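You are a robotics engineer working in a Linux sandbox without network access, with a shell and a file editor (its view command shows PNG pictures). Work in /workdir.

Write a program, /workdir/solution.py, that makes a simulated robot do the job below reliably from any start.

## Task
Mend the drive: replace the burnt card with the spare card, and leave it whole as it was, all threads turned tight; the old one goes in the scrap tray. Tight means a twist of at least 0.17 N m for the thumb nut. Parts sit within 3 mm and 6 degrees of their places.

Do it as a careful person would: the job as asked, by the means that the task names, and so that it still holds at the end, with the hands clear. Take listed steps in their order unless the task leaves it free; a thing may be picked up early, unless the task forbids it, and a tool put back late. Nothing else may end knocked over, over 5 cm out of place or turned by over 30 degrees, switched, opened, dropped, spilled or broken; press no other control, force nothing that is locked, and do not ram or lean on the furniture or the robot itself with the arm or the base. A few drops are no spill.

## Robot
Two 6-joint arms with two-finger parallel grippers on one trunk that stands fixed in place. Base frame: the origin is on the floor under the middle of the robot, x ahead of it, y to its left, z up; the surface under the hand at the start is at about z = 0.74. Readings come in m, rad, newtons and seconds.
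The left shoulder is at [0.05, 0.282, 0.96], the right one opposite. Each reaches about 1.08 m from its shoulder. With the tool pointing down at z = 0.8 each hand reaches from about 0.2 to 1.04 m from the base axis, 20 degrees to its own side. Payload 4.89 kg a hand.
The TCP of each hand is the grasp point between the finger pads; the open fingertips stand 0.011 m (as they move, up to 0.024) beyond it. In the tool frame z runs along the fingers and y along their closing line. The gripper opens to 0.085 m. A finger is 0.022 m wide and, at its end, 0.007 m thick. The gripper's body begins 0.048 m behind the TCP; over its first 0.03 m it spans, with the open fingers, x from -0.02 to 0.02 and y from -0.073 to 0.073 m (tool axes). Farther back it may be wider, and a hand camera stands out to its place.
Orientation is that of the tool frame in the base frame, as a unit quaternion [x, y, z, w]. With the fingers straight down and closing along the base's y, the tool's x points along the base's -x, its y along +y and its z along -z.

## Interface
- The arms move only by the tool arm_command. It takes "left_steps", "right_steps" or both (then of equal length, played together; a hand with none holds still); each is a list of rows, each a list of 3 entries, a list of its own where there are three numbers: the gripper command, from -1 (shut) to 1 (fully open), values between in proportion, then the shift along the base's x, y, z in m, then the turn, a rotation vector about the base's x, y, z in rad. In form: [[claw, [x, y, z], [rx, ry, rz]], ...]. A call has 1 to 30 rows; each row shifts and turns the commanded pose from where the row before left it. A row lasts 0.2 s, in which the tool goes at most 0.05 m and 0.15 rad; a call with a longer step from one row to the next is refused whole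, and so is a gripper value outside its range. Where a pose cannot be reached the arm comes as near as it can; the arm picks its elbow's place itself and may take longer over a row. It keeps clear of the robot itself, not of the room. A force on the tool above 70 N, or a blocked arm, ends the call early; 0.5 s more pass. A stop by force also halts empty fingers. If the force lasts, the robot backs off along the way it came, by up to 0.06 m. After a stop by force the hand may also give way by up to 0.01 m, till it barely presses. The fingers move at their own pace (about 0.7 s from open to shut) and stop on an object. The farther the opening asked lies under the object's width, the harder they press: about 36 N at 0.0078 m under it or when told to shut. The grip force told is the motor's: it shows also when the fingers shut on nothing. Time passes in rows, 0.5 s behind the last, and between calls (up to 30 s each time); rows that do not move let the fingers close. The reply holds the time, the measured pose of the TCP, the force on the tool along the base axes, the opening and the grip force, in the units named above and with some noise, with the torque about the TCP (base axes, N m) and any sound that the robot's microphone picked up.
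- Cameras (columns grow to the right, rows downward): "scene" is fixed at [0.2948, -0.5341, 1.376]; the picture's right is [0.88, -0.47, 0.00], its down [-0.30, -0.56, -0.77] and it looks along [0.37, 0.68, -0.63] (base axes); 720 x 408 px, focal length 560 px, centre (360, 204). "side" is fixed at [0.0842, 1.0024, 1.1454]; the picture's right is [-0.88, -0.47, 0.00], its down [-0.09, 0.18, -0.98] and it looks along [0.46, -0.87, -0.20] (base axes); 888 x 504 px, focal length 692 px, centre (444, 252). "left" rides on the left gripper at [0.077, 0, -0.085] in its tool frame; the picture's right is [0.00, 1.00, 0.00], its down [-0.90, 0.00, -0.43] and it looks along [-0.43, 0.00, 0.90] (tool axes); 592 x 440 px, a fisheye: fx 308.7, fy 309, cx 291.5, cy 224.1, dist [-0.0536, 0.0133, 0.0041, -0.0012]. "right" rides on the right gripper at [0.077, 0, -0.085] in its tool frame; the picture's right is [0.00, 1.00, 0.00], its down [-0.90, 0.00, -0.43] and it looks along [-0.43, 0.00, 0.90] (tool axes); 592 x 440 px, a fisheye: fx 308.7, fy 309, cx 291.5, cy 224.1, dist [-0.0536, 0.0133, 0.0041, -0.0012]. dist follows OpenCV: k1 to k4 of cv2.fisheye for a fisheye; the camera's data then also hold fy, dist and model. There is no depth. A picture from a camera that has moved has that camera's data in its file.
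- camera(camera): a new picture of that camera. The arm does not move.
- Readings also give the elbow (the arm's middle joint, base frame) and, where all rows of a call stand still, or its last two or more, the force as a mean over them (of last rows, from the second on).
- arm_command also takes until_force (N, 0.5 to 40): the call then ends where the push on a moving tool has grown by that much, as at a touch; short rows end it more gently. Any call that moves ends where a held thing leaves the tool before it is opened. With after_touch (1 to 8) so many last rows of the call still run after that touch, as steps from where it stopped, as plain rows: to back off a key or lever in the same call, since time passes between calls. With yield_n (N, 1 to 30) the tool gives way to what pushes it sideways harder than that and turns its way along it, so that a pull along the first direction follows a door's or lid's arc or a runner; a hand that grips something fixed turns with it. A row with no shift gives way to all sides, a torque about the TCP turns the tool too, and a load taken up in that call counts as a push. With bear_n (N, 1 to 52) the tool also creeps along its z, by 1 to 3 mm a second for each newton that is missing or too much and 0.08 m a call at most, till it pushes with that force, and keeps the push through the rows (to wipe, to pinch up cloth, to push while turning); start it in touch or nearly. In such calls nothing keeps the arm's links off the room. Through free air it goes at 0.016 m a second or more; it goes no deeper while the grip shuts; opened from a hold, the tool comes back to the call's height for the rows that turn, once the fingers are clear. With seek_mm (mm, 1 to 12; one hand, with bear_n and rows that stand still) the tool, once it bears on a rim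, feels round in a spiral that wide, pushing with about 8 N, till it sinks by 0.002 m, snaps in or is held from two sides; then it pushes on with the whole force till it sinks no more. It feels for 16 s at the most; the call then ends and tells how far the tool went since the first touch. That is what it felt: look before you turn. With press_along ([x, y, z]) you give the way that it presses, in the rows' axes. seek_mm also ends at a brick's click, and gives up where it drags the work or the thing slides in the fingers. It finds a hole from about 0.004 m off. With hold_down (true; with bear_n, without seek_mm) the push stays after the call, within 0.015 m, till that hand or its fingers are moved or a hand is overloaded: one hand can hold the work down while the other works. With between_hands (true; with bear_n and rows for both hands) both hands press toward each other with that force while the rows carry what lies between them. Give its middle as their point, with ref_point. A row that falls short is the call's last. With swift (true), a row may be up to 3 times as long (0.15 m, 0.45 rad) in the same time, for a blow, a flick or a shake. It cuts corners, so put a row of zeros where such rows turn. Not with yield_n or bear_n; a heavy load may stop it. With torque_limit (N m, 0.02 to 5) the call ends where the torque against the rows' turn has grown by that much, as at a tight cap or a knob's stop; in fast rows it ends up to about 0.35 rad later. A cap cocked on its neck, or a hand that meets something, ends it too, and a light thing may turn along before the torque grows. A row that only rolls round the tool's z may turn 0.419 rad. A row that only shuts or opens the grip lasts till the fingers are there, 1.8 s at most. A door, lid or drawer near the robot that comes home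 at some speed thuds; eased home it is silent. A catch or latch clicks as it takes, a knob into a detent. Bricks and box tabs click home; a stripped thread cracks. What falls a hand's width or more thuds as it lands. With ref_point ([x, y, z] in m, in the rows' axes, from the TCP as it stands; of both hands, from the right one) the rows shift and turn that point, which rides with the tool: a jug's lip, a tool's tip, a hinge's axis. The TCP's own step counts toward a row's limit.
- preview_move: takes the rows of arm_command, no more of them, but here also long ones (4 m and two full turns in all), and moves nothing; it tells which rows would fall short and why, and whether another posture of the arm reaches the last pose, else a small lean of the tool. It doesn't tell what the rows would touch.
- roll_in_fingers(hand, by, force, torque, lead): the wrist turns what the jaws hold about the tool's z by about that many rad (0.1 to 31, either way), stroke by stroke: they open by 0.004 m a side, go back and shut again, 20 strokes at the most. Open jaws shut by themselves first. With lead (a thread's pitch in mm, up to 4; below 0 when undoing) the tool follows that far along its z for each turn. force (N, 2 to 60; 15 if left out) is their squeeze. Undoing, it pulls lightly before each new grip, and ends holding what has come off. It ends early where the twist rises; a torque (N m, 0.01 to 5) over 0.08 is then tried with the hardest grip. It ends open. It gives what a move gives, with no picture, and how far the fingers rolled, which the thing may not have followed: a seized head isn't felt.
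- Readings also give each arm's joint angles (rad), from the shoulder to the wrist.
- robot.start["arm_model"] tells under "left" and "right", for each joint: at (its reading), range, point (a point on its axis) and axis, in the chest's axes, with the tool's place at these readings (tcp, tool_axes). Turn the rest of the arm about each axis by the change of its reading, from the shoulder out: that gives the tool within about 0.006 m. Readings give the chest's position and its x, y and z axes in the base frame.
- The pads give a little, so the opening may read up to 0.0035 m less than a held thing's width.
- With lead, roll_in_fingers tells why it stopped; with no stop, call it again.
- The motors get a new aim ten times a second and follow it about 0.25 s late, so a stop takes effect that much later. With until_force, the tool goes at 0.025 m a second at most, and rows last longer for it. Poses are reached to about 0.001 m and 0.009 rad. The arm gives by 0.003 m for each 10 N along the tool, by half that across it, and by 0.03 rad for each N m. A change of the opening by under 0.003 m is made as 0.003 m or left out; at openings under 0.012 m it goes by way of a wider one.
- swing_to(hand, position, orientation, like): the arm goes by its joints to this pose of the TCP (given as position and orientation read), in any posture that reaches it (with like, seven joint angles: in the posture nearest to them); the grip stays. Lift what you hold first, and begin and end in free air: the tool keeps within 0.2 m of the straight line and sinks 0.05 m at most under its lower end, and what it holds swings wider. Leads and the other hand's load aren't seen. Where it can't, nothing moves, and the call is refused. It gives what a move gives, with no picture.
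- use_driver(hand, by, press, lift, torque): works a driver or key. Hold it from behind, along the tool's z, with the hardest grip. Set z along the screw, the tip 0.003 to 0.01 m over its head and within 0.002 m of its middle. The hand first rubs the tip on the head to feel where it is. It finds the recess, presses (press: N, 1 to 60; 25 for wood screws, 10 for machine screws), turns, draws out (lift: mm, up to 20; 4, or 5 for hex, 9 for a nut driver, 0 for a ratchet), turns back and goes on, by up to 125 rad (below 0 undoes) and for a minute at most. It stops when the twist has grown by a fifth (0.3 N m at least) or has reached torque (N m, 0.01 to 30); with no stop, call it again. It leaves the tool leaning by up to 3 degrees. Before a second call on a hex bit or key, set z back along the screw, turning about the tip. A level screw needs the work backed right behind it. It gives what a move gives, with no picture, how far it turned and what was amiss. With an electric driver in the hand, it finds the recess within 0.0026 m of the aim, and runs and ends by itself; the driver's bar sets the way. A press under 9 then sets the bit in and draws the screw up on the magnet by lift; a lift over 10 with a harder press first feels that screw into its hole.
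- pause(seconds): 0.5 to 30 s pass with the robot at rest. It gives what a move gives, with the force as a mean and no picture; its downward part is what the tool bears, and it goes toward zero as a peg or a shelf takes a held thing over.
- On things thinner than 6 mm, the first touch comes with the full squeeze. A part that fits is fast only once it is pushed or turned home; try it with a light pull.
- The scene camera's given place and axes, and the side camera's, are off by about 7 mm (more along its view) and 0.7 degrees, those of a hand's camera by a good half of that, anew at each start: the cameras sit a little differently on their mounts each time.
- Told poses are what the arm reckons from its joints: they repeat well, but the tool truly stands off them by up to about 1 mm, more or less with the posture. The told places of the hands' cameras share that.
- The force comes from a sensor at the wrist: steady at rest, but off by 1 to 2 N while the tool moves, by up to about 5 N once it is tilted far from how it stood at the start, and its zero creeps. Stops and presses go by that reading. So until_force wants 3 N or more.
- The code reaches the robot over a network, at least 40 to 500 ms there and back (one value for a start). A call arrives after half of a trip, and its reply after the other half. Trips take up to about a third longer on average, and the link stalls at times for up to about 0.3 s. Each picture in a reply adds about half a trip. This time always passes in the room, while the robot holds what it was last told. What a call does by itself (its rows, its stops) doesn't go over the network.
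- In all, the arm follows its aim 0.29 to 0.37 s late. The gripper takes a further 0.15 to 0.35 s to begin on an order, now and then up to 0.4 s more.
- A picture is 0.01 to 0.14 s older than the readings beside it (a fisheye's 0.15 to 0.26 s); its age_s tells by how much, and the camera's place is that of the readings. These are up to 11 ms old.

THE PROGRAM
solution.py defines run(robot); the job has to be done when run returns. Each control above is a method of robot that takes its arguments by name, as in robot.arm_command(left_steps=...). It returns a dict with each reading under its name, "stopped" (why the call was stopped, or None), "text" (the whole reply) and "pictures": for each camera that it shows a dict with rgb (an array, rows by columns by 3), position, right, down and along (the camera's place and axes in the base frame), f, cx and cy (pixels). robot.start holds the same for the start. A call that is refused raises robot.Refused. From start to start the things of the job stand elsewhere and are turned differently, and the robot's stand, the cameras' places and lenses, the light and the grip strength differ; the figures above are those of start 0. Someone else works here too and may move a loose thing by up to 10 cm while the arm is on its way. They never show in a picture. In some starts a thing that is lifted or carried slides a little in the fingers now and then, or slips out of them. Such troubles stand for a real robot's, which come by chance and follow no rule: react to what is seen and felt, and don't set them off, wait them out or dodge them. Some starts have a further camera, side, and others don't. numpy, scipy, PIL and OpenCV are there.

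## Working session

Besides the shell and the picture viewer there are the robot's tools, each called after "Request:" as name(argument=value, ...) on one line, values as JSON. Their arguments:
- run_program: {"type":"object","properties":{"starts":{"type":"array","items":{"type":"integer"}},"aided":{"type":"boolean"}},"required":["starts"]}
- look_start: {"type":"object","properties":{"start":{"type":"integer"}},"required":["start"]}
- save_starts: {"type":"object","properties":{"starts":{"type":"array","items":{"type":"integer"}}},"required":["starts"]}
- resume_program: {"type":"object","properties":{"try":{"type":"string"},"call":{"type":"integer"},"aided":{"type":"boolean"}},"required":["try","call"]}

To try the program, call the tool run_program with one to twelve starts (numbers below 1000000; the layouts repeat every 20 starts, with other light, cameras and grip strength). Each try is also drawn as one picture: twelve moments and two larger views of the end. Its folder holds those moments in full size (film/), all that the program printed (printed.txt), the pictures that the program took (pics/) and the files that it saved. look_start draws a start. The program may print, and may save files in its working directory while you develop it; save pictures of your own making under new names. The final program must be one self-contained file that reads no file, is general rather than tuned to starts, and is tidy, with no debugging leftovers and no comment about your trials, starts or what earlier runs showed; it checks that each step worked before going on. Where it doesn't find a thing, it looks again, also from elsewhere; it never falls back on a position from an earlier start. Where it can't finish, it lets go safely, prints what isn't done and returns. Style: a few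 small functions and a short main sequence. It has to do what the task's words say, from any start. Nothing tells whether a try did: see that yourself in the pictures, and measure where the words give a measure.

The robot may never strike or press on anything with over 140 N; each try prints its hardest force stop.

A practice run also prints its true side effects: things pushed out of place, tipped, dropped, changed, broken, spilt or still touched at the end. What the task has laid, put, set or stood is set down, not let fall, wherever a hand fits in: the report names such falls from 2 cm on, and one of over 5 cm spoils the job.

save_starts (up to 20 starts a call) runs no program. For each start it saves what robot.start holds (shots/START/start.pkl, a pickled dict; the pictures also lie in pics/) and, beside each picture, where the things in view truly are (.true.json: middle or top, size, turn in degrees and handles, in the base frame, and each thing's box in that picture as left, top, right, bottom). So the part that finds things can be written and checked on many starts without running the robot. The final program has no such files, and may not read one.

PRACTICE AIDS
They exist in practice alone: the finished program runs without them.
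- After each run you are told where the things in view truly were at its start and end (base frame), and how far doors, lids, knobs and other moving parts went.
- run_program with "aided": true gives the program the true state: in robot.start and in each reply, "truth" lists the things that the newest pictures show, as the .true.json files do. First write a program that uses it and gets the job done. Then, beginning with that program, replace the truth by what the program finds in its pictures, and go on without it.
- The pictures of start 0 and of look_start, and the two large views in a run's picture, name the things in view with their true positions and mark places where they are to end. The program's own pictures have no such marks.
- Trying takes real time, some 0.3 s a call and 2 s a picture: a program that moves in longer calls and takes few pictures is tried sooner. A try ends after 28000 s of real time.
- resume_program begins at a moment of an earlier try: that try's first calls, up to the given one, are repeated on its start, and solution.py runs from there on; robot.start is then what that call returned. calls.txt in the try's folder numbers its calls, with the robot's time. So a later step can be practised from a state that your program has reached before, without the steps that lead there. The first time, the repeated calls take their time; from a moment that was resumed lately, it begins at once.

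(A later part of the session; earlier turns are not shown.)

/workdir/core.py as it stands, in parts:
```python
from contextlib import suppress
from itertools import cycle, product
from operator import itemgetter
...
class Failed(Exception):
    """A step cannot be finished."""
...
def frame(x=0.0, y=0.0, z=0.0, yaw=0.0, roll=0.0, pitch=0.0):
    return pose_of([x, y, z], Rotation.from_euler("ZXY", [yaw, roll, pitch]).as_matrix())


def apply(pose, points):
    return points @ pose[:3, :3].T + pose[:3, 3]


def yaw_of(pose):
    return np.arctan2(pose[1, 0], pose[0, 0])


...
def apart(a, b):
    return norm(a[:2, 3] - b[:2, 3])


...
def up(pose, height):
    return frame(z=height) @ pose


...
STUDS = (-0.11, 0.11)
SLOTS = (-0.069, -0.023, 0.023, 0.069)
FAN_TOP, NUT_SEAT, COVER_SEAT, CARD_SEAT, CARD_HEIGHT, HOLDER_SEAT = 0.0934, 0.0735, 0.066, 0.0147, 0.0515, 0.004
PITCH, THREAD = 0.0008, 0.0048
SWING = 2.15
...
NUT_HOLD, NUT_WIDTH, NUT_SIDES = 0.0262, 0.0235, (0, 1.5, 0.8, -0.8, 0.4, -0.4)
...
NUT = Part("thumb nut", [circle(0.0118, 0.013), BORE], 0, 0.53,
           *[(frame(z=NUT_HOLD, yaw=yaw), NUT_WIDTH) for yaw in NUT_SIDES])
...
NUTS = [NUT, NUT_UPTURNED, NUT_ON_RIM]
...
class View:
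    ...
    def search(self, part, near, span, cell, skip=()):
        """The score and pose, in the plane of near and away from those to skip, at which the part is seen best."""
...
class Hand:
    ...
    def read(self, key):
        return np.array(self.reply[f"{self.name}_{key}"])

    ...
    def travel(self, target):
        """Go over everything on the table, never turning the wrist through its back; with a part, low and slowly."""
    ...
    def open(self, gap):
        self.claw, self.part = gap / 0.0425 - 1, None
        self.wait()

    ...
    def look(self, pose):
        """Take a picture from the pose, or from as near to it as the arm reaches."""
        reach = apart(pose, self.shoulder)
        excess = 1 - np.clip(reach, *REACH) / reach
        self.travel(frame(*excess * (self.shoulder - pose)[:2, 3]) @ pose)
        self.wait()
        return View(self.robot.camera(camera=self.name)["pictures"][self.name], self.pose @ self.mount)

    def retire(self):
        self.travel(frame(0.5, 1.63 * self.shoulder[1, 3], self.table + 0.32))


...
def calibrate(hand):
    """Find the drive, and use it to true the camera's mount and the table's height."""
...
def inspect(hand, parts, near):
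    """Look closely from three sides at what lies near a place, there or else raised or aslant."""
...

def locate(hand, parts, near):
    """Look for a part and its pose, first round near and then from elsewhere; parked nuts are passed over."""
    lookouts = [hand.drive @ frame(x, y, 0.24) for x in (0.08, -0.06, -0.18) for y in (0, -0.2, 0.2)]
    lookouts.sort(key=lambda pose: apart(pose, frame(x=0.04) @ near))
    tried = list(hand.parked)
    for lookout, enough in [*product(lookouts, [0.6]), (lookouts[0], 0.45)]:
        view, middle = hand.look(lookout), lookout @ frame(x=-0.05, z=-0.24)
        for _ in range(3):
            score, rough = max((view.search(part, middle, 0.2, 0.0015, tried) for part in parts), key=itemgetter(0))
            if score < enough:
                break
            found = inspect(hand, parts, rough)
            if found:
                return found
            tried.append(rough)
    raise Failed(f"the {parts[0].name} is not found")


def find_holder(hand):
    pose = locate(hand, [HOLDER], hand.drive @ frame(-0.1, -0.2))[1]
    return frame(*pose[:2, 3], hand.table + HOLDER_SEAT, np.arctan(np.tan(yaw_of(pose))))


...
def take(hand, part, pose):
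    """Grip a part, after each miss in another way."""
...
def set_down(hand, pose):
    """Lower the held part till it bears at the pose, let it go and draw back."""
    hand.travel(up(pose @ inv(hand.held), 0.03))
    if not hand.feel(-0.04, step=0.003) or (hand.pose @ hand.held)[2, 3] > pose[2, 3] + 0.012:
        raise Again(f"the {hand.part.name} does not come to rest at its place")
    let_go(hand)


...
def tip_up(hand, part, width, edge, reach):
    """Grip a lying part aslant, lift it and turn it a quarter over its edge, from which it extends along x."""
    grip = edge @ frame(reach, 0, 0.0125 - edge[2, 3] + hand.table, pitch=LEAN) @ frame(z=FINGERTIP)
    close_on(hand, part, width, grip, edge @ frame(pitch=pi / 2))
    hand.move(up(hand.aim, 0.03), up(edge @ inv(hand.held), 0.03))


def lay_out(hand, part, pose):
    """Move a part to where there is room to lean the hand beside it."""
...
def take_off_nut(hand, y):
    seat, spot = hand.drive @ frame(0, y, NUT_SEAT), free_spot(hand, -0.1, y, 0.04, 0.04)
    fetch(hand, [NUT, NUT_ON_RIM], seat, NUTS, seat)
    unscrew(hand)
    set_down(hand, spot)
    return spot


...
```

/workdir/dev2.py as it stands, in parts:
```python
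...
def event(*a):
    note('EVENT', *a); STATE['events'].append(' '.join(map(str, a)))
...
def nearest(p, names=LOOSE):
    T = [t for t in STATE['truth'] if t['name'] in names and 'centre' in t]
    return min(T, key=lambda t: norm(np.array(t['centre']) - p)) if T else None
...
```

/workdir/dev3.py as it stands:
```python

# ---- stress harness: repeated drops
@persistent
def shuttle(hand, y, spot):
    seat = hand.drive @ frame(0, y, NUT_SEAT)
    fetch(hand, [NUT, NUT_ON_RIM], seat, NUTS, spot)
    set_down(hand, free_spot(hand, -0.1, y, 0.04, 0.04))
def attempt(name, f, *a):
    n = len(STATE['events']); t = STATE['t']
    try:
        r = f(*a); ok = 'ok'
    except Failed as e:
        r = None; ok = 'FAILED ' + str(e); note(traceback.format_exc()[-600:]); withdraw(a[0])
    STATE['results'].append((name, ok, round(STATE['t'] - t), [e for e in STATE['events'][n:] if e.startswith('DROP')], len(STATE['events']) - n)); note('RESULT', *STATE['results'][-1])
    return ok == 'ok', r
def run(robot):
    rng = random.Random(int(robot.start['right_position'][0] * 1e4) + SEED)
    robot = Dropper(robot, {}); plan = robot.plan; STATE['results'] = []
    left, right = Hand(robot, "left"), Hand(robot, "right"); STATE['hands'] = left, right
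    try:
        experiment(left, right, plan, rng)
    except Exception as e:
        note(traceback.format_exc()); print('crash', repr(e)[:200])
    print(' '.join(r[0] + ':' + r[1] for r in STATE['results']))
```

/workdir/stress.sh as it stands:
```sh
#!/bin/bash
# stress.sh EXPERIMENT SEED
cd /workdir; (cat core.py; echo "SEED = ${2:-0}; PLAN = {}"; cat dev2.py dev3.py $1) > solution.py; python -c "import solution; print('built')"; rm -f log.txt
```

```bash
cd /workdir && python - <<'E'
s=open('core.py').read()
old=s[s.index('def locate(hand, parts, near):'):s.index('def find_holder(hand):')]
new='''def sightings(hand, parts, near):
    """Places on the table where a part seems to lie, seen first round near and then from elsewhere."""
    lookouts = [hand.drive @ frame(x, y, 0.24) for x in (0.08, -0.06, -0.18) for y in (0, -0.2, 0.2)]
    lookouts.sort(key=lambda pose: apart(pose, frame(x=0.04) @ near))
    known = list(hand.parked)
    for lookout, enough in [*product(lookouts, [0.6]), (lookouts[0], 0.45)]:
        view, middle = hand.look(lookout), lookout @ frame(x=-0.05, z=-0.24)
        for _ in range(3):
            score, rough = max((view.search(part, middle, 0.2, 0.0015, known) for part in parts), key=itemgetter(0))
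            if score < enough:
                break
            known.append(rough)
            yield rough


def locate(hand, parts, near):
    """Look for a part and its pose; a nut may also have come to rest on the cover."""
    ledges = [hand.drive @ frame(x, y, NUT_SEAT) for x, y in COVER_TOP if parts is NUTS]
    for place in chain([ledge for ledge in ledges if apart(ledge, near) < 0.04], sightings(hand, parts, near), ledges):
        found = inspect(hand, parts, place)
        if found:
            return found
    raise Failed(f"the {parts[0].name} is not found")


'''
s=s.replace(old,new).replace('from itertools import cycle, product','from itertools import chain, cycle, product')
s=s.replace('SLOTS = (-0.069, -0.023, 0.023, 0.069)\n','SLOTS = (-0.069, -0.023, 0.023, 0.069)\nCOVER_TOP = list(product((-0.01, 0.01), (-0.078, -0.045, 0.045, 0.078)))\n')
open('core.py','w').write(s)
E
awk 'length>120' core.py
cat > e_cover.py <<'E'
def stage(hand, rng, y, kind):
    """lay the parked nut on the cover"""
    spot = hand.drive @ frame(-0.1, y)
    if kind != 'upright':
        spot = lay_out(hand, *locate(hand, NUTS, spot))
        for x in (-0.0118,) if kind == 'rim' else (-0.0118, -0.0248):
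            tip_up(hand, NUT, NUT_WIDTH, spot @ frame(x), 0.007); set_down(hand, spot @ frame(x))
    hand.open(0.07)
    part, pose = locate(hand, NUTS, spot)
    take(hand, part, pose)
    while True:
        target = hand.drive @ frame(rng.uniform(-0.019, 0.019), np.sign(y) * rng.uniform(0.042, 0.09), NUT_SEAT, rng.uniform(-pi, pi))
        grip = target @ inv(hand.held)
        tips = [(inv(hand.drive) @ grip @ frame(a, b))[:2, 3] for a in (-0.012, 0.012) for b in (-0.026, 0, 0.026)]
        if abs(yaw_of(grip)) < 2 and all(abs(t[1]) > 0.024 and norm(t - [0, y]) > 0.012 for t in tips): break
    hand.travel(up(grip, 0.04))
    set_down(hand, target); hand.look(hand.drive @ frame(0, y, 0.2))
    t = nearest(target[:3, 3], ('thumb nut',))
    event('DROP staged 0', kind, t and (np.round(apply(inv(hand.drive), np.array(t['centre'])) * 1000).astype(int).tolist(), t['tilt']))
    return target
def experiment(left, right, plan, rng):
    left.retire(); calibrate(right); hand = right; y = rng.choice(STUDS)
    take_off_nut(hand, y)
    for kind in ('rim', rng.choice(['upright', 'upturned']), 'rim'):
        hand.look(hand.drive @ frame(-0.06, 0, 0.3))
        ok, target = attempt('stage', stage, hand, rng, y, kind)
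        if not ok: return
        ok, _ = attempt('shuttle', shuttle, hand, y, hand.drive @ frame(0, y))
        if not ok: return
E
./stress.sh e_cover.py 1
```

```text
built
```

Request:
run_program(starts=[0,1,2,3,4,5,6,7,8,9,10,12], aided=true)

```text
start 0: the program ran to its end; ended at 259 s after 149 calls; force stops 0; side effects: none; picture: runs/048_start0/film.png
truly, at the start (base frame, m): fan cover middle [0.609, 0.0, 0.82], turned -90.0 degrees; red card middle [0.604, 0.069, 0.78], turned -90.0 degrees; red card middle [0.604, 0.023, 0.78], turned -90.0 degrees; red card middle [0.604, -0.023, 0.78], turned -90.0 degrees; spare card middle [0.689, -0.154, 0.77], turned -103.0 degrees; thumb nut middle [0.609, 0.11, 0.82], turned -90.0 degrees; thumb nut middle [0.609, -0.11, 0.82], turned -90.0 degrees; burnt card middle [0.604, -0.069, 0.78], turned -90.0 degrees; scrap tray top [0.695, 0.143, 0.744], turned 94.0 degrees; scrap tray middle [0.695, 0.143, 0.754], turned 94.0 degrees; card holder middle [0.694, -0.155, 0.751], turned -103.0 degrees; leaflet middle [0.925, 0.055, 0.873], turned -88.0 degrees
truly, at the end (base frame, m): fan cover middle [0.609, 0.0, 0.82], turned -90.0 degrees; red card middle [0.604, 0.069, 0.78], turned -90.0 degrees; red card middle [0.604, 0.023, 0.78], turned -90.0 degrees; red card middle [0.604, -0.023, 0.78], turned -90.0 degrees; spare card middle [0.689, -0.154, 0.77], turned -103.0 degrees; thumb nut middle [0.609, 0.11, 0.82], turned -90.0 degrees; thumb nut middle [0.464, -0.096, 0.752], turned 131.0 degrees; burnt card middle [0.604, -0.069, 0.78], turned -90.0 degrees; scrap tray top [0.695, 0.143, 0.744], turned 94.0 degrees
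stage:FAILED the thumb nut slipped out of the fingers

start 1: the program ran to its end; ended at 2830 s after 1191 calls; force stops 0; side effects: none; picture: runs/048_start1/film.png
truly, at the start (base frame, m): fan cover middle [0.609, 0.1, 0.82], turned -90.0 degrees; red card middle [0.604, 0.169, 0.78], turned -90.0 degrees; red card middle [0.604, 0.123, 0.78], turned -90.0 degrees; red card middle [0.604, 0.077, 0.78], turned -90.0 degrees; spare card middle [0.492, -0.074, 0.77], turned -115.0 degrees; thumb nut middle [0.609, 0.21, 0.82], turned -90.0 degrees; thumb nut middle [0.609, -0.01, 0.82], turned -90.0 degrees; burnt card middle [0.604, 0.031, 0.78], turned -90.0 degrees; scrap tray top [0.651, 0.291, 0.744], turned -38.0 degrees; scrap tray middle [0.651, 0.291, 0.754], turned -38.0 degrees; card holder middle [0.497, -0.076, 0.751], turned -115.0 degrees; leaflet middle [0.942, 0.201, 0.873], turned -84.0 degrees
truly, at the end (base frame, m): fan cover middle [0.609, 0.1, 0.82], turned -90.0 degrees; red card middle [0.604, 0.169, 0.78], turned -90.0 degrees; red card middle [0.604, 0.123, 0.78], turned -90.0 degrees; red card middle [0.604, 0.077, 0.78], turned -90.0 degrees; spare card middle [0.492, -0.074, 0.77], turned -115.0 degrees; thumb nut middle [0.51, 0.209, 0.746], turned 166.0 degrees; thumb nut middle [0.609, -0.01, 0.82], turned -90.0 degrees; burnt card middle [0.604, 0.031, 0.78], turned -90.0 degrees; scrap tray top [0.651, 0.291, 0.744], turned -38.0 degrees; scrap tray middle [0.651, 0.291, 0.754], turned -38.0 degrees; card holder middle [0.497, -0.076, 0.751], turned -115.0 degrees; leaflet middle [0.942, 0.201, 0.873], turned -84.0 degrees
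Trying again: something is in the way of the right hand.
Trying again: the fingers did not close on the thumb nut.
Trying again: something is in the way of the right hand.
Trying again: the fingers did not close on the thumb nut.
Trying again: the thumb nut had to be set upright.
stage:ok shuttle:ok stage:ok shuttle:ok stage:ok shuttle:ok

start 2: the program ran to its end; ended at 665 s after 346 calls; force stops 0; side effects: none; picture: runs/048_start2/film.png
truly, at the start (base frame, m): fan cover middle [0.709, 0.0, 0.82], turned -90.0 degrees; red card middle [0.704, 0.069, 0.78], turned -90.0 degrees; red card middle [0.704, 0.023, 0.78], turned -90.0 degrees; red card middle [0.704, -0.023, 0.78], turned -90.0 degrees; spare card middle [0.605, -0.144, 0.77], turned -91.0 degrees; thumb nut middle [0.709, 0.11, 0.82], turned -90.0 degrees; thumb nut middle [0.709, -0.11, 0.82], turned -90.0 degrees; burnt card middle [0.704, -0.069, 0.78], turned -90.0 degrees; scrap tray top [0.694, 0.23, 0.744], turned -90.0 degrees; card holder middle [0.61, -0.144, 0.751], turned -91.0 degrees; scrap tray middle [0.694, 0.23, 0.754], turned -90.0 degrees; leaflet middle [0.888, -0.046, 0.873], turned -89.0 degrees
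truly, at the end (base frame, m): fan cover middle [0.709, 0.0, 0.82], turned -90.0 degrees; red card middle [0.704, 0.069, 0.78], turned -90.0 degrees; red card middle [0.704, 0.023, 0.78], turned -90.0 degrees; red card middle [0.704, -0.023, 0.78], turned -90.0 degrees; spare card middle [0.605, -0.144, 0.77], turned -91.0 degrees; thumb nut middle [0.709, 0.11, 0.82], turned -90.0 degrees; thumb nut middle [0.517, -0.056, 0.752], turned 63.0 degrees; burnt card middle [0.704, -0.069, 0.78], turned -90.0 degrees; scrap tray top [0.694, 0.23, 0.744], turned -90.0 degrees; scrap tray middle [0.694, 0.23, 0.754], turned -90.0 degrees
Trying again: the thumb nut had to be set upright.
Trying again: the fingers did not close on the thumb nut.
stage:ok shuttle:ok stage:FAILED the fingers did not close on the thumb nut

start 3: the program ran to its end; ended at 1340 s after 590 calls; force stops 0; side effects: none; picture: runs/048_start3/film.png
truly, at the start (base frame, m): fan cover middle [0.659, 0.05, 0.82], turned -90.0 degrees; red card middle [0.654, 0.119, 0.78], turned -90.0 degrees; red card middle [0.654, 0.073, 0.78], turned -90.0 degrees; red card middle [0.654, 0.027, 0.78], turned -90.0 degrees; spare card middle [0.541, -0.106, 0.77], turned -59.0 degrees; thumb nut middle [0.659, 0.16, 0.82], turned -90.0 degrees; thumb nut middle [0.659, -0.06, 0.82], turned -90.0 degrees; burnt card middle [0.654, -0.019, 0.78], turned -90.0 degrees; scrap tray top [0.677, 0.248, 0.744], turned 88.0 degrees; card holder middle [0.546, -0.103, 0.751], turned -59.0 degrees; scrap tray middle [0.677, 0.248, 0.754], turned 88.0 degrees
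truly, at the end (base frame, m): fan cover middle [0.659, 0.05, 0.82], turned -90.0 degrees; red card middle [0.654, 0.119, 0.78], turned -90.0 degrees; red card middle [0.654, 0.073, 0.78], turned -90.0 degrees; red card middle [0.654, 0.027, 0.78], turned -90.0 degrees; spare card middle [0.541, -0.106, 0.77], turned -59.0 degrees; thumb nut middle [0.543, -0.011, 0.746], turned -108.0 degrees; thumb nut middle [0.659, -0.06, 0.82], turned -90.0 degrees; burnt card middle [0.654, -0.019, 0.78], turned -90.0 degrees; scrap tray top [0.677, 0.248, 0.744], turned 88.0 degrees; scrap tray middle [0.677, 0.248, 0.754], turned 88.0 degrees
Trying again: the thumb nut had to be set upright.
Trying again: something is in the way of the right hand.
stage:ok shuttle:ok stage:ok shuttle:ok stage:FAILED the fingers did not close on the thumb nut

start 4: the program ran to its end; ended at 272 s after 149 calls; force stops 0; side effects: none; picture: runs/048_start4/film.png
truly, at the start (base frame, m): fan cover middle [0.659, 0.0, 0.82], turned -90.0 degrees; red card middle [0.654, 0.069, 0.78], turned -90.0 degrees; red card middle [0.654, 0.023, 0.78], turned -90.0 degrees; red card middle [0.654, -0.023, 0.78], turned -90.0 degrees; spare card middle [0.615, -0.207, 0.77], turned -91.0 degrees; thumb nut middle [0.659, 0.11, 0.82], turned -90.0 degrees; thumb nut middle [0.659, -0.11, 0.82], turned -90.0 degrees; burnt card middle [0.654, -0.069, 0.78], turned -90.0 degrees; scrap tray top [0.644, 0.23, 0.744], turned -90.0 degrees; scrap tray middle [0.644, 0.23, 0.754], turned -90.0 degrees; card holder middle [0.621, -0.207, 0.751], turned -91.0 degrees; leaflet middle [0.905, 0.029, 0.873], turned -101.0 degrees
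truly, at the end (base frame, m): fan cover middle [0.659, 0.0, 0.82], turned -90.0 degrees; red card middle [0.654, 0.069, 0.78], turned -90.0 degrees; red card middle [0.654, 0.023, 0.78], turned -90.0 degrees; red card middle [0.654, -0.023, 0.78], turned -90.0 degrees; spare card middle [0.615, -0.207, 0.77], turned -91.0 degrees; thumb nut middle [0.659, 0.11, 0.82], turned -90.0 degrees; thumb nut middle [0.535, -0.042, 0.746], turned -149.0 degrees; burnt card middle [0.654, -0.069, 0.78], turned -90.0 degrees; scrap tray top [0.644, 0.23, 0.744], turned -90.0 degrees; scrap tray middle [0.644, 0.23, 0.754], turned -90.0 degrees; card holder middle [0.621, -0.207, 0.751], turned -91.0 degrees
stage:FAILED the fingers did not close on the thumb nut

start 5: the program ran to its end; ended at 777 s after 390 calls; force stops 0; side effects: none; picture: runs/048_start5/film.png
truly, at the start (base frame, m): fan cover middle [0.609, -0.05, 0.82], turned -90.0 degrees; red card middle [0.604, 0.019, 0.78], turned -90.0 degrees; red card middle [0.604, -0.027, 0.78], turned -90.0 degrees; red card middle [0.604, -0.073, 0.78], turned -90.0 degrees; spare card middle [0.654, -0.268, 0.77], turned -94.0 degrees; thumb nut middle [0.609, 0.06, 0.82], turned -90.0 degrees; thumb nut middle [0.609, -0.16, 0.82], turned -90.0 degrees; burnt card middle [0.604, -0.119, 0.78], turned -90.0 degrees; scrap tray top [0.594, 0.18, 0.744], turned -90.0 degrees; scrap tray middle [0.594, 0.18, 0.754], turned -90.0 degrees; card holder middle [0.659, -0.268, 0.751], turned -94.0 degrees; leaflet middle [0.84, -0.111, 0.873], turned -83.0 degrees
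truly, at the end (base frame, m): fan cover middle [0.609, -0.05, 0.82], turned -90.0 degrees; red card middle [0.604, 0.019, 0.78], turned -90.0 degrees; red card middle [0.604, -0.027, 0.78], turned -90.0 degrees; red card middle [0.604, -0.073, 0.78], turned -90.0 degrees; spare card middle [0.654, -0.268, 0.77], turned -94.0 degrees; thumb nut middle [0.609, 0.06, 0.82], turned -90.0 degrees; thumb nut middle [0.497, -0.171, 0.752], turned 11.0 degrees; burnt card middle [0.604, -0.119, 0.78], turned -90.0 degrees; scrap tray top [0.594, 0.18, 0.744], turned -90.0 degrees; card holder middle [0.659, -0.268, 0.751], turned -94.0 degrees; scrap tray middle [0.594, 0.18, 0.754], turned -90.0 degrees
Trying again: the thumb nut had to be set upright.
stage:ok shuttle:ok stage:ok shuttle:ok stage:FAILED the thumb nut slipped out of the fingers

start 6: the program ran to its end; ended at 740 s after 367 calls; force stops 0; side effects: none; picture: runs/048_start6/film.png
truly, at the start (base frame, m): fan cover middle [0.609, 0.0, 0.82], turned -90.0 degrees; red card middle [0.604, 0.069, 0.78], turned -90.0 degrees; red card middle [0.604, 0.023, 0.78], turned -90.0 degrees; red card middle [0.604, -0.023, 0.78], turned -90.0 degrees; spare card middle [0.72, -0.182, 0.77], turned -66.0 degrees; thumb nut middle [0.609, 0.11, 0.82], turned -90.0 degrees; thumb nut middle [0.609, -0.11, 0.82], turned -90.0 degrees; burnt card middle [0.604, -0.069, 0.78], turned -90.0 degrees; scrap tray top [0.594, 0.23, 0.744], turned -90.0 degrees; scrap tray middle [0.594, 0.23, 0.754], turned -90.0 degrees; card holder middle [0.725, -0.18, 0.751], turned -66.0 degrees
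truly, at the end (base frame, m): fan cover middle [0.609, 0.0, 0.82], turned -90.0 degrees; red card middle [0.604, 0.069, 0.78], turned -90.0 degrees; red card middle [0.604, 0.023, 0.78], turned -90.0 degrees; red card middle [0.604, -0.023, 0.78], turned -90.0 degrees; spare card middle [0.72, -0.182, 0.77], turned -66.0 degrees; thumb nut middle [0.609, 0.11, 0.82], turned -90.0 degrees; thumb nut middle [0.427, -0.057, 0.746], turned 87.0 degrees; burnt card middle [0.604, -0.069, 0.78], turned -90.0 degrees; scrap tray top [0.594, 0.23, 0.744], turned -90.0 degrees; scrap tray middle [0.594, 0.23, 0.754], turned -90.0 degrees
stage:ok shuttle:ok stage:ok shuttle:ok stage:FAILED the fingers did not close on the thumb nut

start 7: the program ran to its end; ended at 1755 s after 749 calls; force stops 0; side effects: none; picture: runs/048_start7/film.png
truly, at the start (base frame, m): fan cover middle [0.609, 0.0, 0.82], turned -90.0 degrees; red card middle [0.604, 0.069, 0.78], turned -90.0 degrees; red card middle [0.604, 0.023, 0.78], turned -90.0 degrees; red card middle [0.604, -0.023, 0.78], turned -90.0 degrees; spare card middle [0.51, -0.179, 0.77], turned -59.0 degrees; thumb nut middle [0.609, 0.11, 0.82], turned -90.0 degrees; thumb nut middle [0.609, -0.11, 0.82], turned -90.0 degrees; burnt card middle [0.604, -0.069, 0.78], turned -90.0 degrees; scrap tray top [0.617, 0.203, 0.744], turned 159.0 degrees; card holder middle [0.515, -0.176, 0.751], turned -59.0 degrees; scrap tray middle [0.617, 0.203, 0.754], turned 159.0 degrees
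truly, at the end (base frame, m): fan cover middle [0.609, 0.0, 0.82], turned -90.0 degrees; red card middle [0.604, 0.069, 0.78], turned -90.0 degrees; red card middle [0.604, 0.023, 0.78], turned -90.0 degrees; red card middle [0.604, -0.023, 0.78], turned -90.0 degrees; spare card middle [0.51, -0.179, 0.77], turned -59.0 degrees; thumb nut middle [0.609, 0.11, 0.82], turned -90.0 degrees; thumb nut middle [0.51, -0.098, 0.746], turned -162.0 degrees; burnt card middle [0.604, -0.069, 0.78], turned -90.0 degrees; scrap tray top [0.617, 0.203, 0.744], turned 159.0 degrees; card holder middle [0.515, -0.176, 0.751], turned -59.0 degrees; scrap tray middle [0.617, 0.203, 0.754], turned 159.0 degrees; leaflet middle [0.935, -0.046, 0.873], turned -87.0 degrees
Trying again: the thumb nut had to be set upright.
Trying again: something is in the way of the right hand.
Trying again: the thumb nut had to be set upright.
stage:ok shuttle:ok stage:ok shuttle:ok stage:ok shuttle:ok

start 8: the program ran to its end; ended at 1290 s after 617 calls; force stops 0; side effects: none; picture: runs/048_start8/film.png
truly, at the start (base frame, m): fan cover middle [0.609, -0.05, 0.82], turned -90.0 degrees; red card middle [0.604, 0.019, 0.78], turned -90.0 degrees; red card middle [0.604, -0.027, 0.78], turned -90.0 degrees; red card middle [0.604, -0.073, 0.78], turned -90.0 degrees; spare card middle [0.625, -0.234, 0.77], turned -92.0 degrees; thumb nut middle [0.609, 0.06, 0.82], turned -90.0 degrees; thumb nut middle [0.609, -0.16, 0.82], turned -90.0 degrees; burnt card middle [0.604, -0.119, 0.78], turned -90.0 degrees; scrap tray top [0.614, 0.145, 0.744], turned -164.0 degrees; scrap tray middle [0.614, 0.145, 0.754], turned -164.0 degrees; card holder middle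 [0.63, -0.234, 0.751], turned -92.0 degrees; leaflet middle [0.901, -0.043, 0.873], turned -75.0 degrees
truly, at the end (base frame, m): fan cover middle [0.609, -0.05, 0.82], turned -90.0 degrees; red card middle [0.604, 0.019, 0.78], turned -90.0 degrees; red card middle [0.604, -0.027, 0.78], turned -90.0 degrees; red card middle [0.604, -0.073, 0.78], turned -90.0 degrees; spare card middle [0.625, -0.234, 0.77], turned -92.0 degrees; thumb nut middle [0.509, 0.06, 0.746], turned 126.0 degrees; thumb nut middle [0.609, -0.16, 0.82], turned -90.0 degrees; burnt card middle [0.604, -0.119, 0.78], turned -90.0 degrees; scrap tray top [0.614, 0.145, 0.744], turned -164.0 degrees; scrap tray middle [0.614, 0.145, 0.754], turned -164.0 degrees; card holder middle [0.63, -0.234, 0.751], turned -92.0 degrees; leaflet middle [0.901, -0.043, 0.873], turned -75.0 degrees
Trying again: the thumb nut had to be set upright.
Trying again: the thumb nut had to be set upright.
Trying again: the thumb nut had to be set upright.
stage:ok shuttle:ok stage:ok shuttle:ok stage:ok shuttle:ok

start 9: the program ran to its end; ended at 260 s after 149 calls; force stops 0; side effects: none; picture: runs/048_start9/film.png
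truly, at the start (base frame, m): fan cover middle [0.559, -0.05, 0.82], turned -90.0 degrees; red card middle [0.554, 0.019, 0.78], turned -90.0 degrees; red card middle [0.554, -0.027, 0.78], turned -90.0 degrees; red card middle [0.554, -0.073, 0.78], turned -90.0 degrees; spare card middle [0.423, -0.173, 0.77], turned -98.0 degrees; thumb nut middle [0.559, 0.06, 0.82], turned -90.0 degrees; thumb nut middle [0.559, -0.16, 0.82], turned -90.0 degrees; burnt card middle [0.554, -0.119, 0.78], turned -90.0 degrees; scrap tray top [0.544, 0.18, 0.744], turned -90.0 degrees; scrap tray middle [0.544, 0.18, 0.754], turned -90.0 degrees; leaflet middle [0.784, -0.022, 0.873], turned -107.0 degrees; card holder middle [0.428, -0.174, 0.751], turned -98.0 degrees
truly, at the end (base frame, m): fan cover middle [0.559, -0.05, 0.82], turned -90.0 degrees; red card middle [0.554, 0.019, 0.78], turned -90.0 degrees; red card middle [0.554, -0.027, 0.78], turned -90.0 degrees; red card middle [0.554, -0.073, 0.78], turned -90.0 degrees; spare card middle [0.423, -0.173, 0.77], turned -98.0 degrees; thumb nut middle [0.376, 0.061, 0.746], turned -143.0 degrees; thumb nut middle [0.559, -0.16, 0.82], turned -90.0 degrees; burnt card middle [0.554, -0.119, 0.78], turned -90.0 degrees; scrap tray top [0.544, 0.18, 0.744], turned -90.0 degrees; scrap tray middle [0.544, 0.18, 0.754], turned -90.0 degrees; card holder middle [0.428, -0.174, 0.751], turned -98.0 degrees
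stage:FAILED the fingers did not close on the thumb nut

start 10: the program ran to its end; ended at 1079 s after 501 calls; force stops 0; side effects: none; picture: runs/048_start10/film.png
truly, at the start (base frame, m): fan cover middle [0.609, -0.05, 0.82], turned -90.0 degrees; red card middle [0.604, 0.019, 0.78], turned -90.0 degrees; red card middle [0.604, -0.027, 0.78], turned -90.0 degrees; red card middle [0.604, -0.073, 0.78], turned -90.0 degrees; spare card middle [0.453, -0.271, 0.77], turned -111.0 degrees; thumb nut middle [0.609, 0.06, 0.82], turned -90.0 degrees; thumb nut middle [0.609, -0.16, 0.82], turned -90.0 degrees; burnt card middle [0.604, -0.119, 0.78], turned -90.0 degrees; scrap tray top [0.65, 0.138, 0.744], turned -15.0 degrees; card holder middle [0.458, -0.273, 0.751], turned -111.0 degrees; scrap tray middle [0.65, 0.138, 0.754], turned -15.0 degrees; leaflet middle [0.893, -0.141, 0.873], turned -82.0 degrees
truly, at the end (base frame, m): fan cover middle [0.609, -0.05, 0.82], turned -90.0 degrees; red card middle [0.604, 0.019, 0.78], turned -90.0 degrees; red card middle [0.604, -0.027, 0.78], turned -90.0 degrees; red card middle [0.604, -0.073, 0.78], turned -90.0 degrees; spare card middle [0.453, -0.271, 0.77], turned -111.0 degrees; thumb nut middle [0.609, 0.06, 0.82], turned -90.0 degrees; thumb nut middle [0.509, -0.159, 0.746], turned -16.0 degrees; burnt card middle [0.604, -0.119, 0.78], turned -90.0 degrees; scrap tray top [0.65, 0.138, 0.744], turned -15.0 degrees; card holder middle [0.458, -0.273, 0.751], turned -111.0 degrees; scrap tray middle [0.65, 0.138, 0.754], turned -15.0 degrees; leaflet middle [0.893, -0.141, 0.873], turned -82.0 degrees
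Trying again: the thumb nut had to be set upright.
Trying again: the thumb nut had to be set upright.
stage:ok shuttle:ok stage:ok shuttle:ok stage:ok shuttle:ok

start 12: the program ran to its end; ended at 305 s after 159 calls; force stops 0; side effects: none; picture: runs/048_start12/film.png
truly, at the start (base frame, m): fan cover middle [0.609, 0.05, 0.82], turned -90.0 degrees; red card middle [0.604, 0.119, 0.78], turned -90.0 degrees; red card middle [0.604, 0.073, 0.78], turned -90.0 degrees; red card middle [0.604, 0.027, 0.78], turned -90.0 degrees; spare card middle [0.562, -0.17, 0.77], turned -85.0 degrees; thumb nut middle [0.609, 0.16, 0.82], turned -90.0 degrees; thumb nut middle [0.609, -0.06, 0.82], turned -90.0 degrees; burnt card middle [0.604, -0.019, 0.78], turned -90.0 degrees; scrap tray top [0.594, 0.28, 0.744], turned -90.0 degrees; card holder middle [0.567, -0.169, 0.751], turned -85.0 degrees; scrap tray middle [0.594, 0.28, 0.754], turned -90.0 degrees; leaflet middle [0.879, 0.115, 0.873], turned -82.0 degrees
truly, at the end (base frame, m): fan cover middle [0.609, 0.05, 0.82], turned -90.0 degrees; red card middle [0.604, 0.119, 0.78], turned -90.0 degrees; red card middle [0.604, 0.073, 0.78], turned -90.0 degrees; red card middle [0.604, 0.027, 0.78], turned -90.0 degrees; spare card middle [0.562, -0.17, 0.77], turned -85.0 degrees; thumb nut middle [0.609, 0.16, 0.82], turned -90.0 degrees; thumb nut middle [0.387, -0.103, 0.746], turned 123.0 degrees; burnt card middle [0.604, -0.019, 0.78], turned -90.0 degrees; scrap tray top [0.594, 0.28, 0.744], turned -90.0 degrees; scrap tray middle [0.594, 0.28, 0.754], turned -90.0 degrees; card holder middle [0.567, -0.169, 0.751], turned -85.0 degrees
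stage:FAILED the fingers did not close on the thumb nut
```

```bash
cd /workdir; for f in runs/048_start*/log.txt; do echo "== ${f:14:3}"; grep -h "DROP staged\|^[0-9]* inspect\|RESULT shuttle" $f | grep -v "RESULT stage" | awk '/DROP staged/ && !/RESULT/ {p=1} p{print} /RESULT shuttle/{p=0}' | cut -c1-170; done
```

```text
== 0/l
== 1/l
364 EVENT DROP staged 0 rim ([6, 53, 85], 90)
744 inspect 61 NUT_ON_RIM [576.2 168.9 740.1] 3.3 tilt 9 0.7 5.3 ('thumb nut', [0.615, 0.153, 0.825], 140.0, 90)
1354 inspect 120 NUT_ON_RIM [634.5 139.5 813.6] -128.9 tilt 21 0.74 5.1 ('thumb nut', [0.63, 0.141, 0.825], 140.0, 90)
1431 inspect 125 NUT_ON_RIM [417.6  23.1 740.1] -23.8 tilt 0 0.92 4.2 ('thumb nut', [0.416, 0.024, 0.752], 66.0, 90)
1502 inspect 130 NUT_ON_RIM [481.4 103.2 740.1] -89.4 tilt 0 0.83 6.7 ('thumb nut', [0.481, 0.106, 0.752], 0.0, 90)
1582 inspect 135 NUT [435.   21.7 740.1] -0.0 tilt 0 0.91 4.5 ('thumb nut', [0.435, 0.022, 0.746], -102.0, 0)
1620 RESULT shuttle ok 1256 [] 4
1679 EVENT DROP staged 0 upright ([15, 64, 80], 0)
1728 inspect 148 NUT [623.8 164.1 813.6] -3.9 tilt 0 0.99 16.4 ('thumb nut', [0.624, 0.164, 0.82], -140.0, 0)
1776 RESULT shuttle ok 97 [] 0
1926 EVENT DROP staged 0 rim ([15, 49, 85], 90)
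2703 inspect 227 NUT_ON_RIM [626.3 149.2 813.6] 32.9 tilt 0 0.7 5.4 ('thumb nut', [0.624, 0.149, 0.825], 123.0, 90)
2788 inspect 232 NUT [409.6 -20.8 740.1] -0.0 tilt 0 0.94 6.0 ('thumb nut', [0.409, -0.021, 0.746], 166.0, 0)
2830 RESULT shuttle ok 904 [] 1
== 10/
387 EVENT DROP staged 0 rim ([5, -73, 85], 90)
443 inspect 27 NUT_ON_RIM [ 611.9 -122.6  813.2] 165.6 tilt 0 0.71 7.1 ('thumb nut', [0.614, -0.123, 0.825], -105.0, 90)
534 inspect 32 NUT [ 385.4 -165.7  739.7] -0.1 tilt 0 0.77 6.0 ('thumb nut', [0.386, -0.166, 0.746], 141.0, 0)
576 RESULT shuttle ok 189 [] 1
642 EVENT DROP staged 0 upright ([-15, -67, 80], 0)
693 inspect 45 NUT [ 593.5 -117.1  813.2] -0.1 tilt 0 0.95 6.9 ('thumb nut', [0.594, -0.117, 0.82], 68.0, 0)
732 RESULT shuttle ok 91 [] 0
888 EVENT DROP staged 0 rim ([-5, -58, 85], 90)
937 inspect 63 NUT_ON_RIM [ 603.8 -104.6  813.2] 36.0 tilt 13 0.71 17.4 ('thumb nut', [0.604, -0.108, 0.825], -54.0, 90)
1039 inspect 68 NUT [ 385.  -165.6  739.7] -0.1 tilt 0 0.74 4.5 ('thumb nut', [0.385, -0.166, 0.746], -16.0, 0)
1079 RESULT shuttle ok 191 [] 1
== 12/
== 2/l
337 EVENT DROP staged 0 rim ([2, -57, 85], 90)
390 inspect 27 NUT_ON_RIM [714.2 -56.5 813.4] 58.9 tilt 14 0.8 20.2 ('thumb nut', [0.711, -0.057, 0.825], 149.0, 90)
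484 inspect 32 NUT [ 508.3 -120.2  739.9] -0.1 tilt 0 0.73 5.8 ('thumb nut', [0.509, -0.12, 0.746], 161.0, 0)
521 inspect 36 NUT [582.3 -87.2 739.9] -0.1 tilt 0 0.86 7.6 ('thumb nut', [0.583, -0.087, 0.746], -178.0, 0)
561 RESULT shuttle ok 224 [] 2
== 3/l
375 EVENT DROP staged 0 rim ([-4, 48, 85], 90)
949 inspect 76 NUT_ON_RIM [657.2  99.1 813.3] 33.4 tilt 0 0.77 4.6 ('thumb nut', [0.655, 0.098, 0.825], 123.0, 90)
1037 inspect 81 NUT [459.  -71.5 739.8] -0.0 tilt 0 0.94 4.6 ('thumb nut', [0.459, -0.071, 0.746], 157.0, 0)
1078 RESULT shuttle ok 703 [] 1
1144 EVENT DROP staged 0 upright ([13, 84, 80], 0)
1162 inspect 91 NUT [672.6 133.8 813.3] 3.7 tilt 0 0.95 14.3 ('thumb nut', [0.672, 0.134, 0.82], 69.0, 0)
1202 inspect 94 NUT [672.4 134.  813.3] 2.9 tilt 0 0.95 14.0 ('thumb nut', [0.672, 0.134, 0.82], 69.0, 0)
1250 RESULT shuttle ok 106 [] 1
== 4/l
== 5/l
362 EVENT DROP staged 0 rim ([19, -61, 84], 90)
451 inspect 30 NUT_ON_RIM [ 626.8 -111.4  814. ] 166.9 tilt 6 0.76 6.0 ('thumb nut', [0.628, -0.111, 0.825], -103.0, 90)
537 inspect 35 NUT [ 410.5 -169.7  740.5] -0.0 tilt 0 0.95 6.3 ('thumb nut', [0.41, -0.17, 0.746], 138.0, 0)
577 RESULT shuttle ok 215 [] 1
640 EVENT DROP staged 0 upright ([12, -59, 79], 0)
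688 inspect 48 NUT [ 621.6 -109.   814. ] -0.8 tilt 0 0.99 4.6 ('thumb nut', [0.621, -0.109, 0.82], 31.0, 0)
724 RESULT shuttle ok 84 [] 0
== 6/l
361 EVENT DROP staged 0 rim ([0, 110, 80], 0)
494 inspect 34 NUT [809.6 -26.2 739.8] 0.0 tilt 0 0.98 6.5 ('thumb nut', [0.81, -0.026, 0.746], 135.0, 0)
540 RESULT shuttle ok 178 [] 0
601 EVENT DROP staged 0 upright ([-8, -65, 80], 0)
653 inspect 47 NUT [601.  -64.7 813.3] 0.1 tilt 0 0.99 5.2 ('thumb nut', [0.601, -0.065, 0.82], 87.0, 0)
689 RESULT shuttle ok 88 [] 0
== 7/l
393 EVENT DROP staged 0 rim ([-15, -66, 86], 90)
451 inspect 27 NUT_ON_RIM [595.1 -62.6 812.7] -17.8 tilt 18 0.73 6.1 ('thumb nut', [0.593, -0.066, 0.825], 72.0, 90)
544 inspect 32 NUT [406.6 -78.4 739.2] 0.0 tilt 0 0.91 5.2 ('thumb nut', [0.407, -0.078, 0.746], -23.0, 0)
582 RESULT shuttle ok 190 [] 1
650 EVENT DROP staged 0 upright ([-8, -51, 81], 0)
1283 inspect 100 NUT [599.2 -50.3 812.7] -0.1 tilt 0 0.97 4.8 ('thumb nut', [0.6, -0.051, 0.82], -96.0, 0)
1354 inspect 106 NUT [599.2 -50.1 812.7] -0.0 tilt 0 0.95 7.7 ('thumb nut', [0.6, -0.05, 0.82], -96.0, 0)
1394 RESULT shuttle ok 744 [] 1
1560 EVENT DROP staged 0 rim ([13, -82, 86], 90)
1612 inspect 124 NUT_ON_RIM [622.2 -79.5 812.7] -4.1 tilt 14 0.81 16.5 ('thumb nut', [0.621, -0.082, 0.825], -95.0, 90)
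1715 inspect 129 NUT [407.9 -78.3 739.2] 0.0 tilt 0 0.94 6.4 ('thumb nut', [0.409, -0.078, 0.746], -162.0, 0)
1755 RESULT shuttle ok 195 [] 1
== 8/l
365 EVENT DROP staged 0 rim ([4, 61, 85], 90)
419 inspect 27 NUT_ON_RIM [615.4  13.  813.6] 35.5 tilt 7 0.76 7.6 ('thumb nut', [0.614, 0.011, 0.825], 126.0, 90)
508 inspect 32 NUT [ 410.1 -170.3  740.1] 0.0 tilt 0 0.98 5.7 ('thumb nut', [0.409, -0.17, 0.746], -166.0, 0)
549 RESULT shuttle ok 185 [] 1
725 EVENT DROP staged 0 upturned ([-7, 64, 80], 180)
773 inspect 50 NUT_UPTURNED [604.   13.9 813.6] 0.0 tilt 0 0.7 4.4 ('thumb nut', [0.603, 0.014, 0.82], -133.0, 180)
883 inspect 55 NUT [ 410.  -114.7  740.1] 0.0 tilt 0 0.89 4.6 ('thumb nut', [0.409, -0.114, 0.746], -135.0, 0)
922 RESULT shuttle ok 197 [] 1
1071 EVENT DROP staged 0 rim ([15, 53, 85], 90)
1150 inspect 76 NUT_ON_RIM [623.8   4.8 813.6] 61.8 tilt 13 0.71 16.9 ('thumb nut', [0.625, 0.003, 0.825], 152.0, 90)
1248 inspect 81 NUT [ 410.6 -169.8  740.1] 0.1 tilt 0 0.89 4.5 ('thumb nut', [0.41, -0.17, 0.746], 126.0, 0)
1290 RESULT shuttle ok 219 [] 1
== 9/l
```

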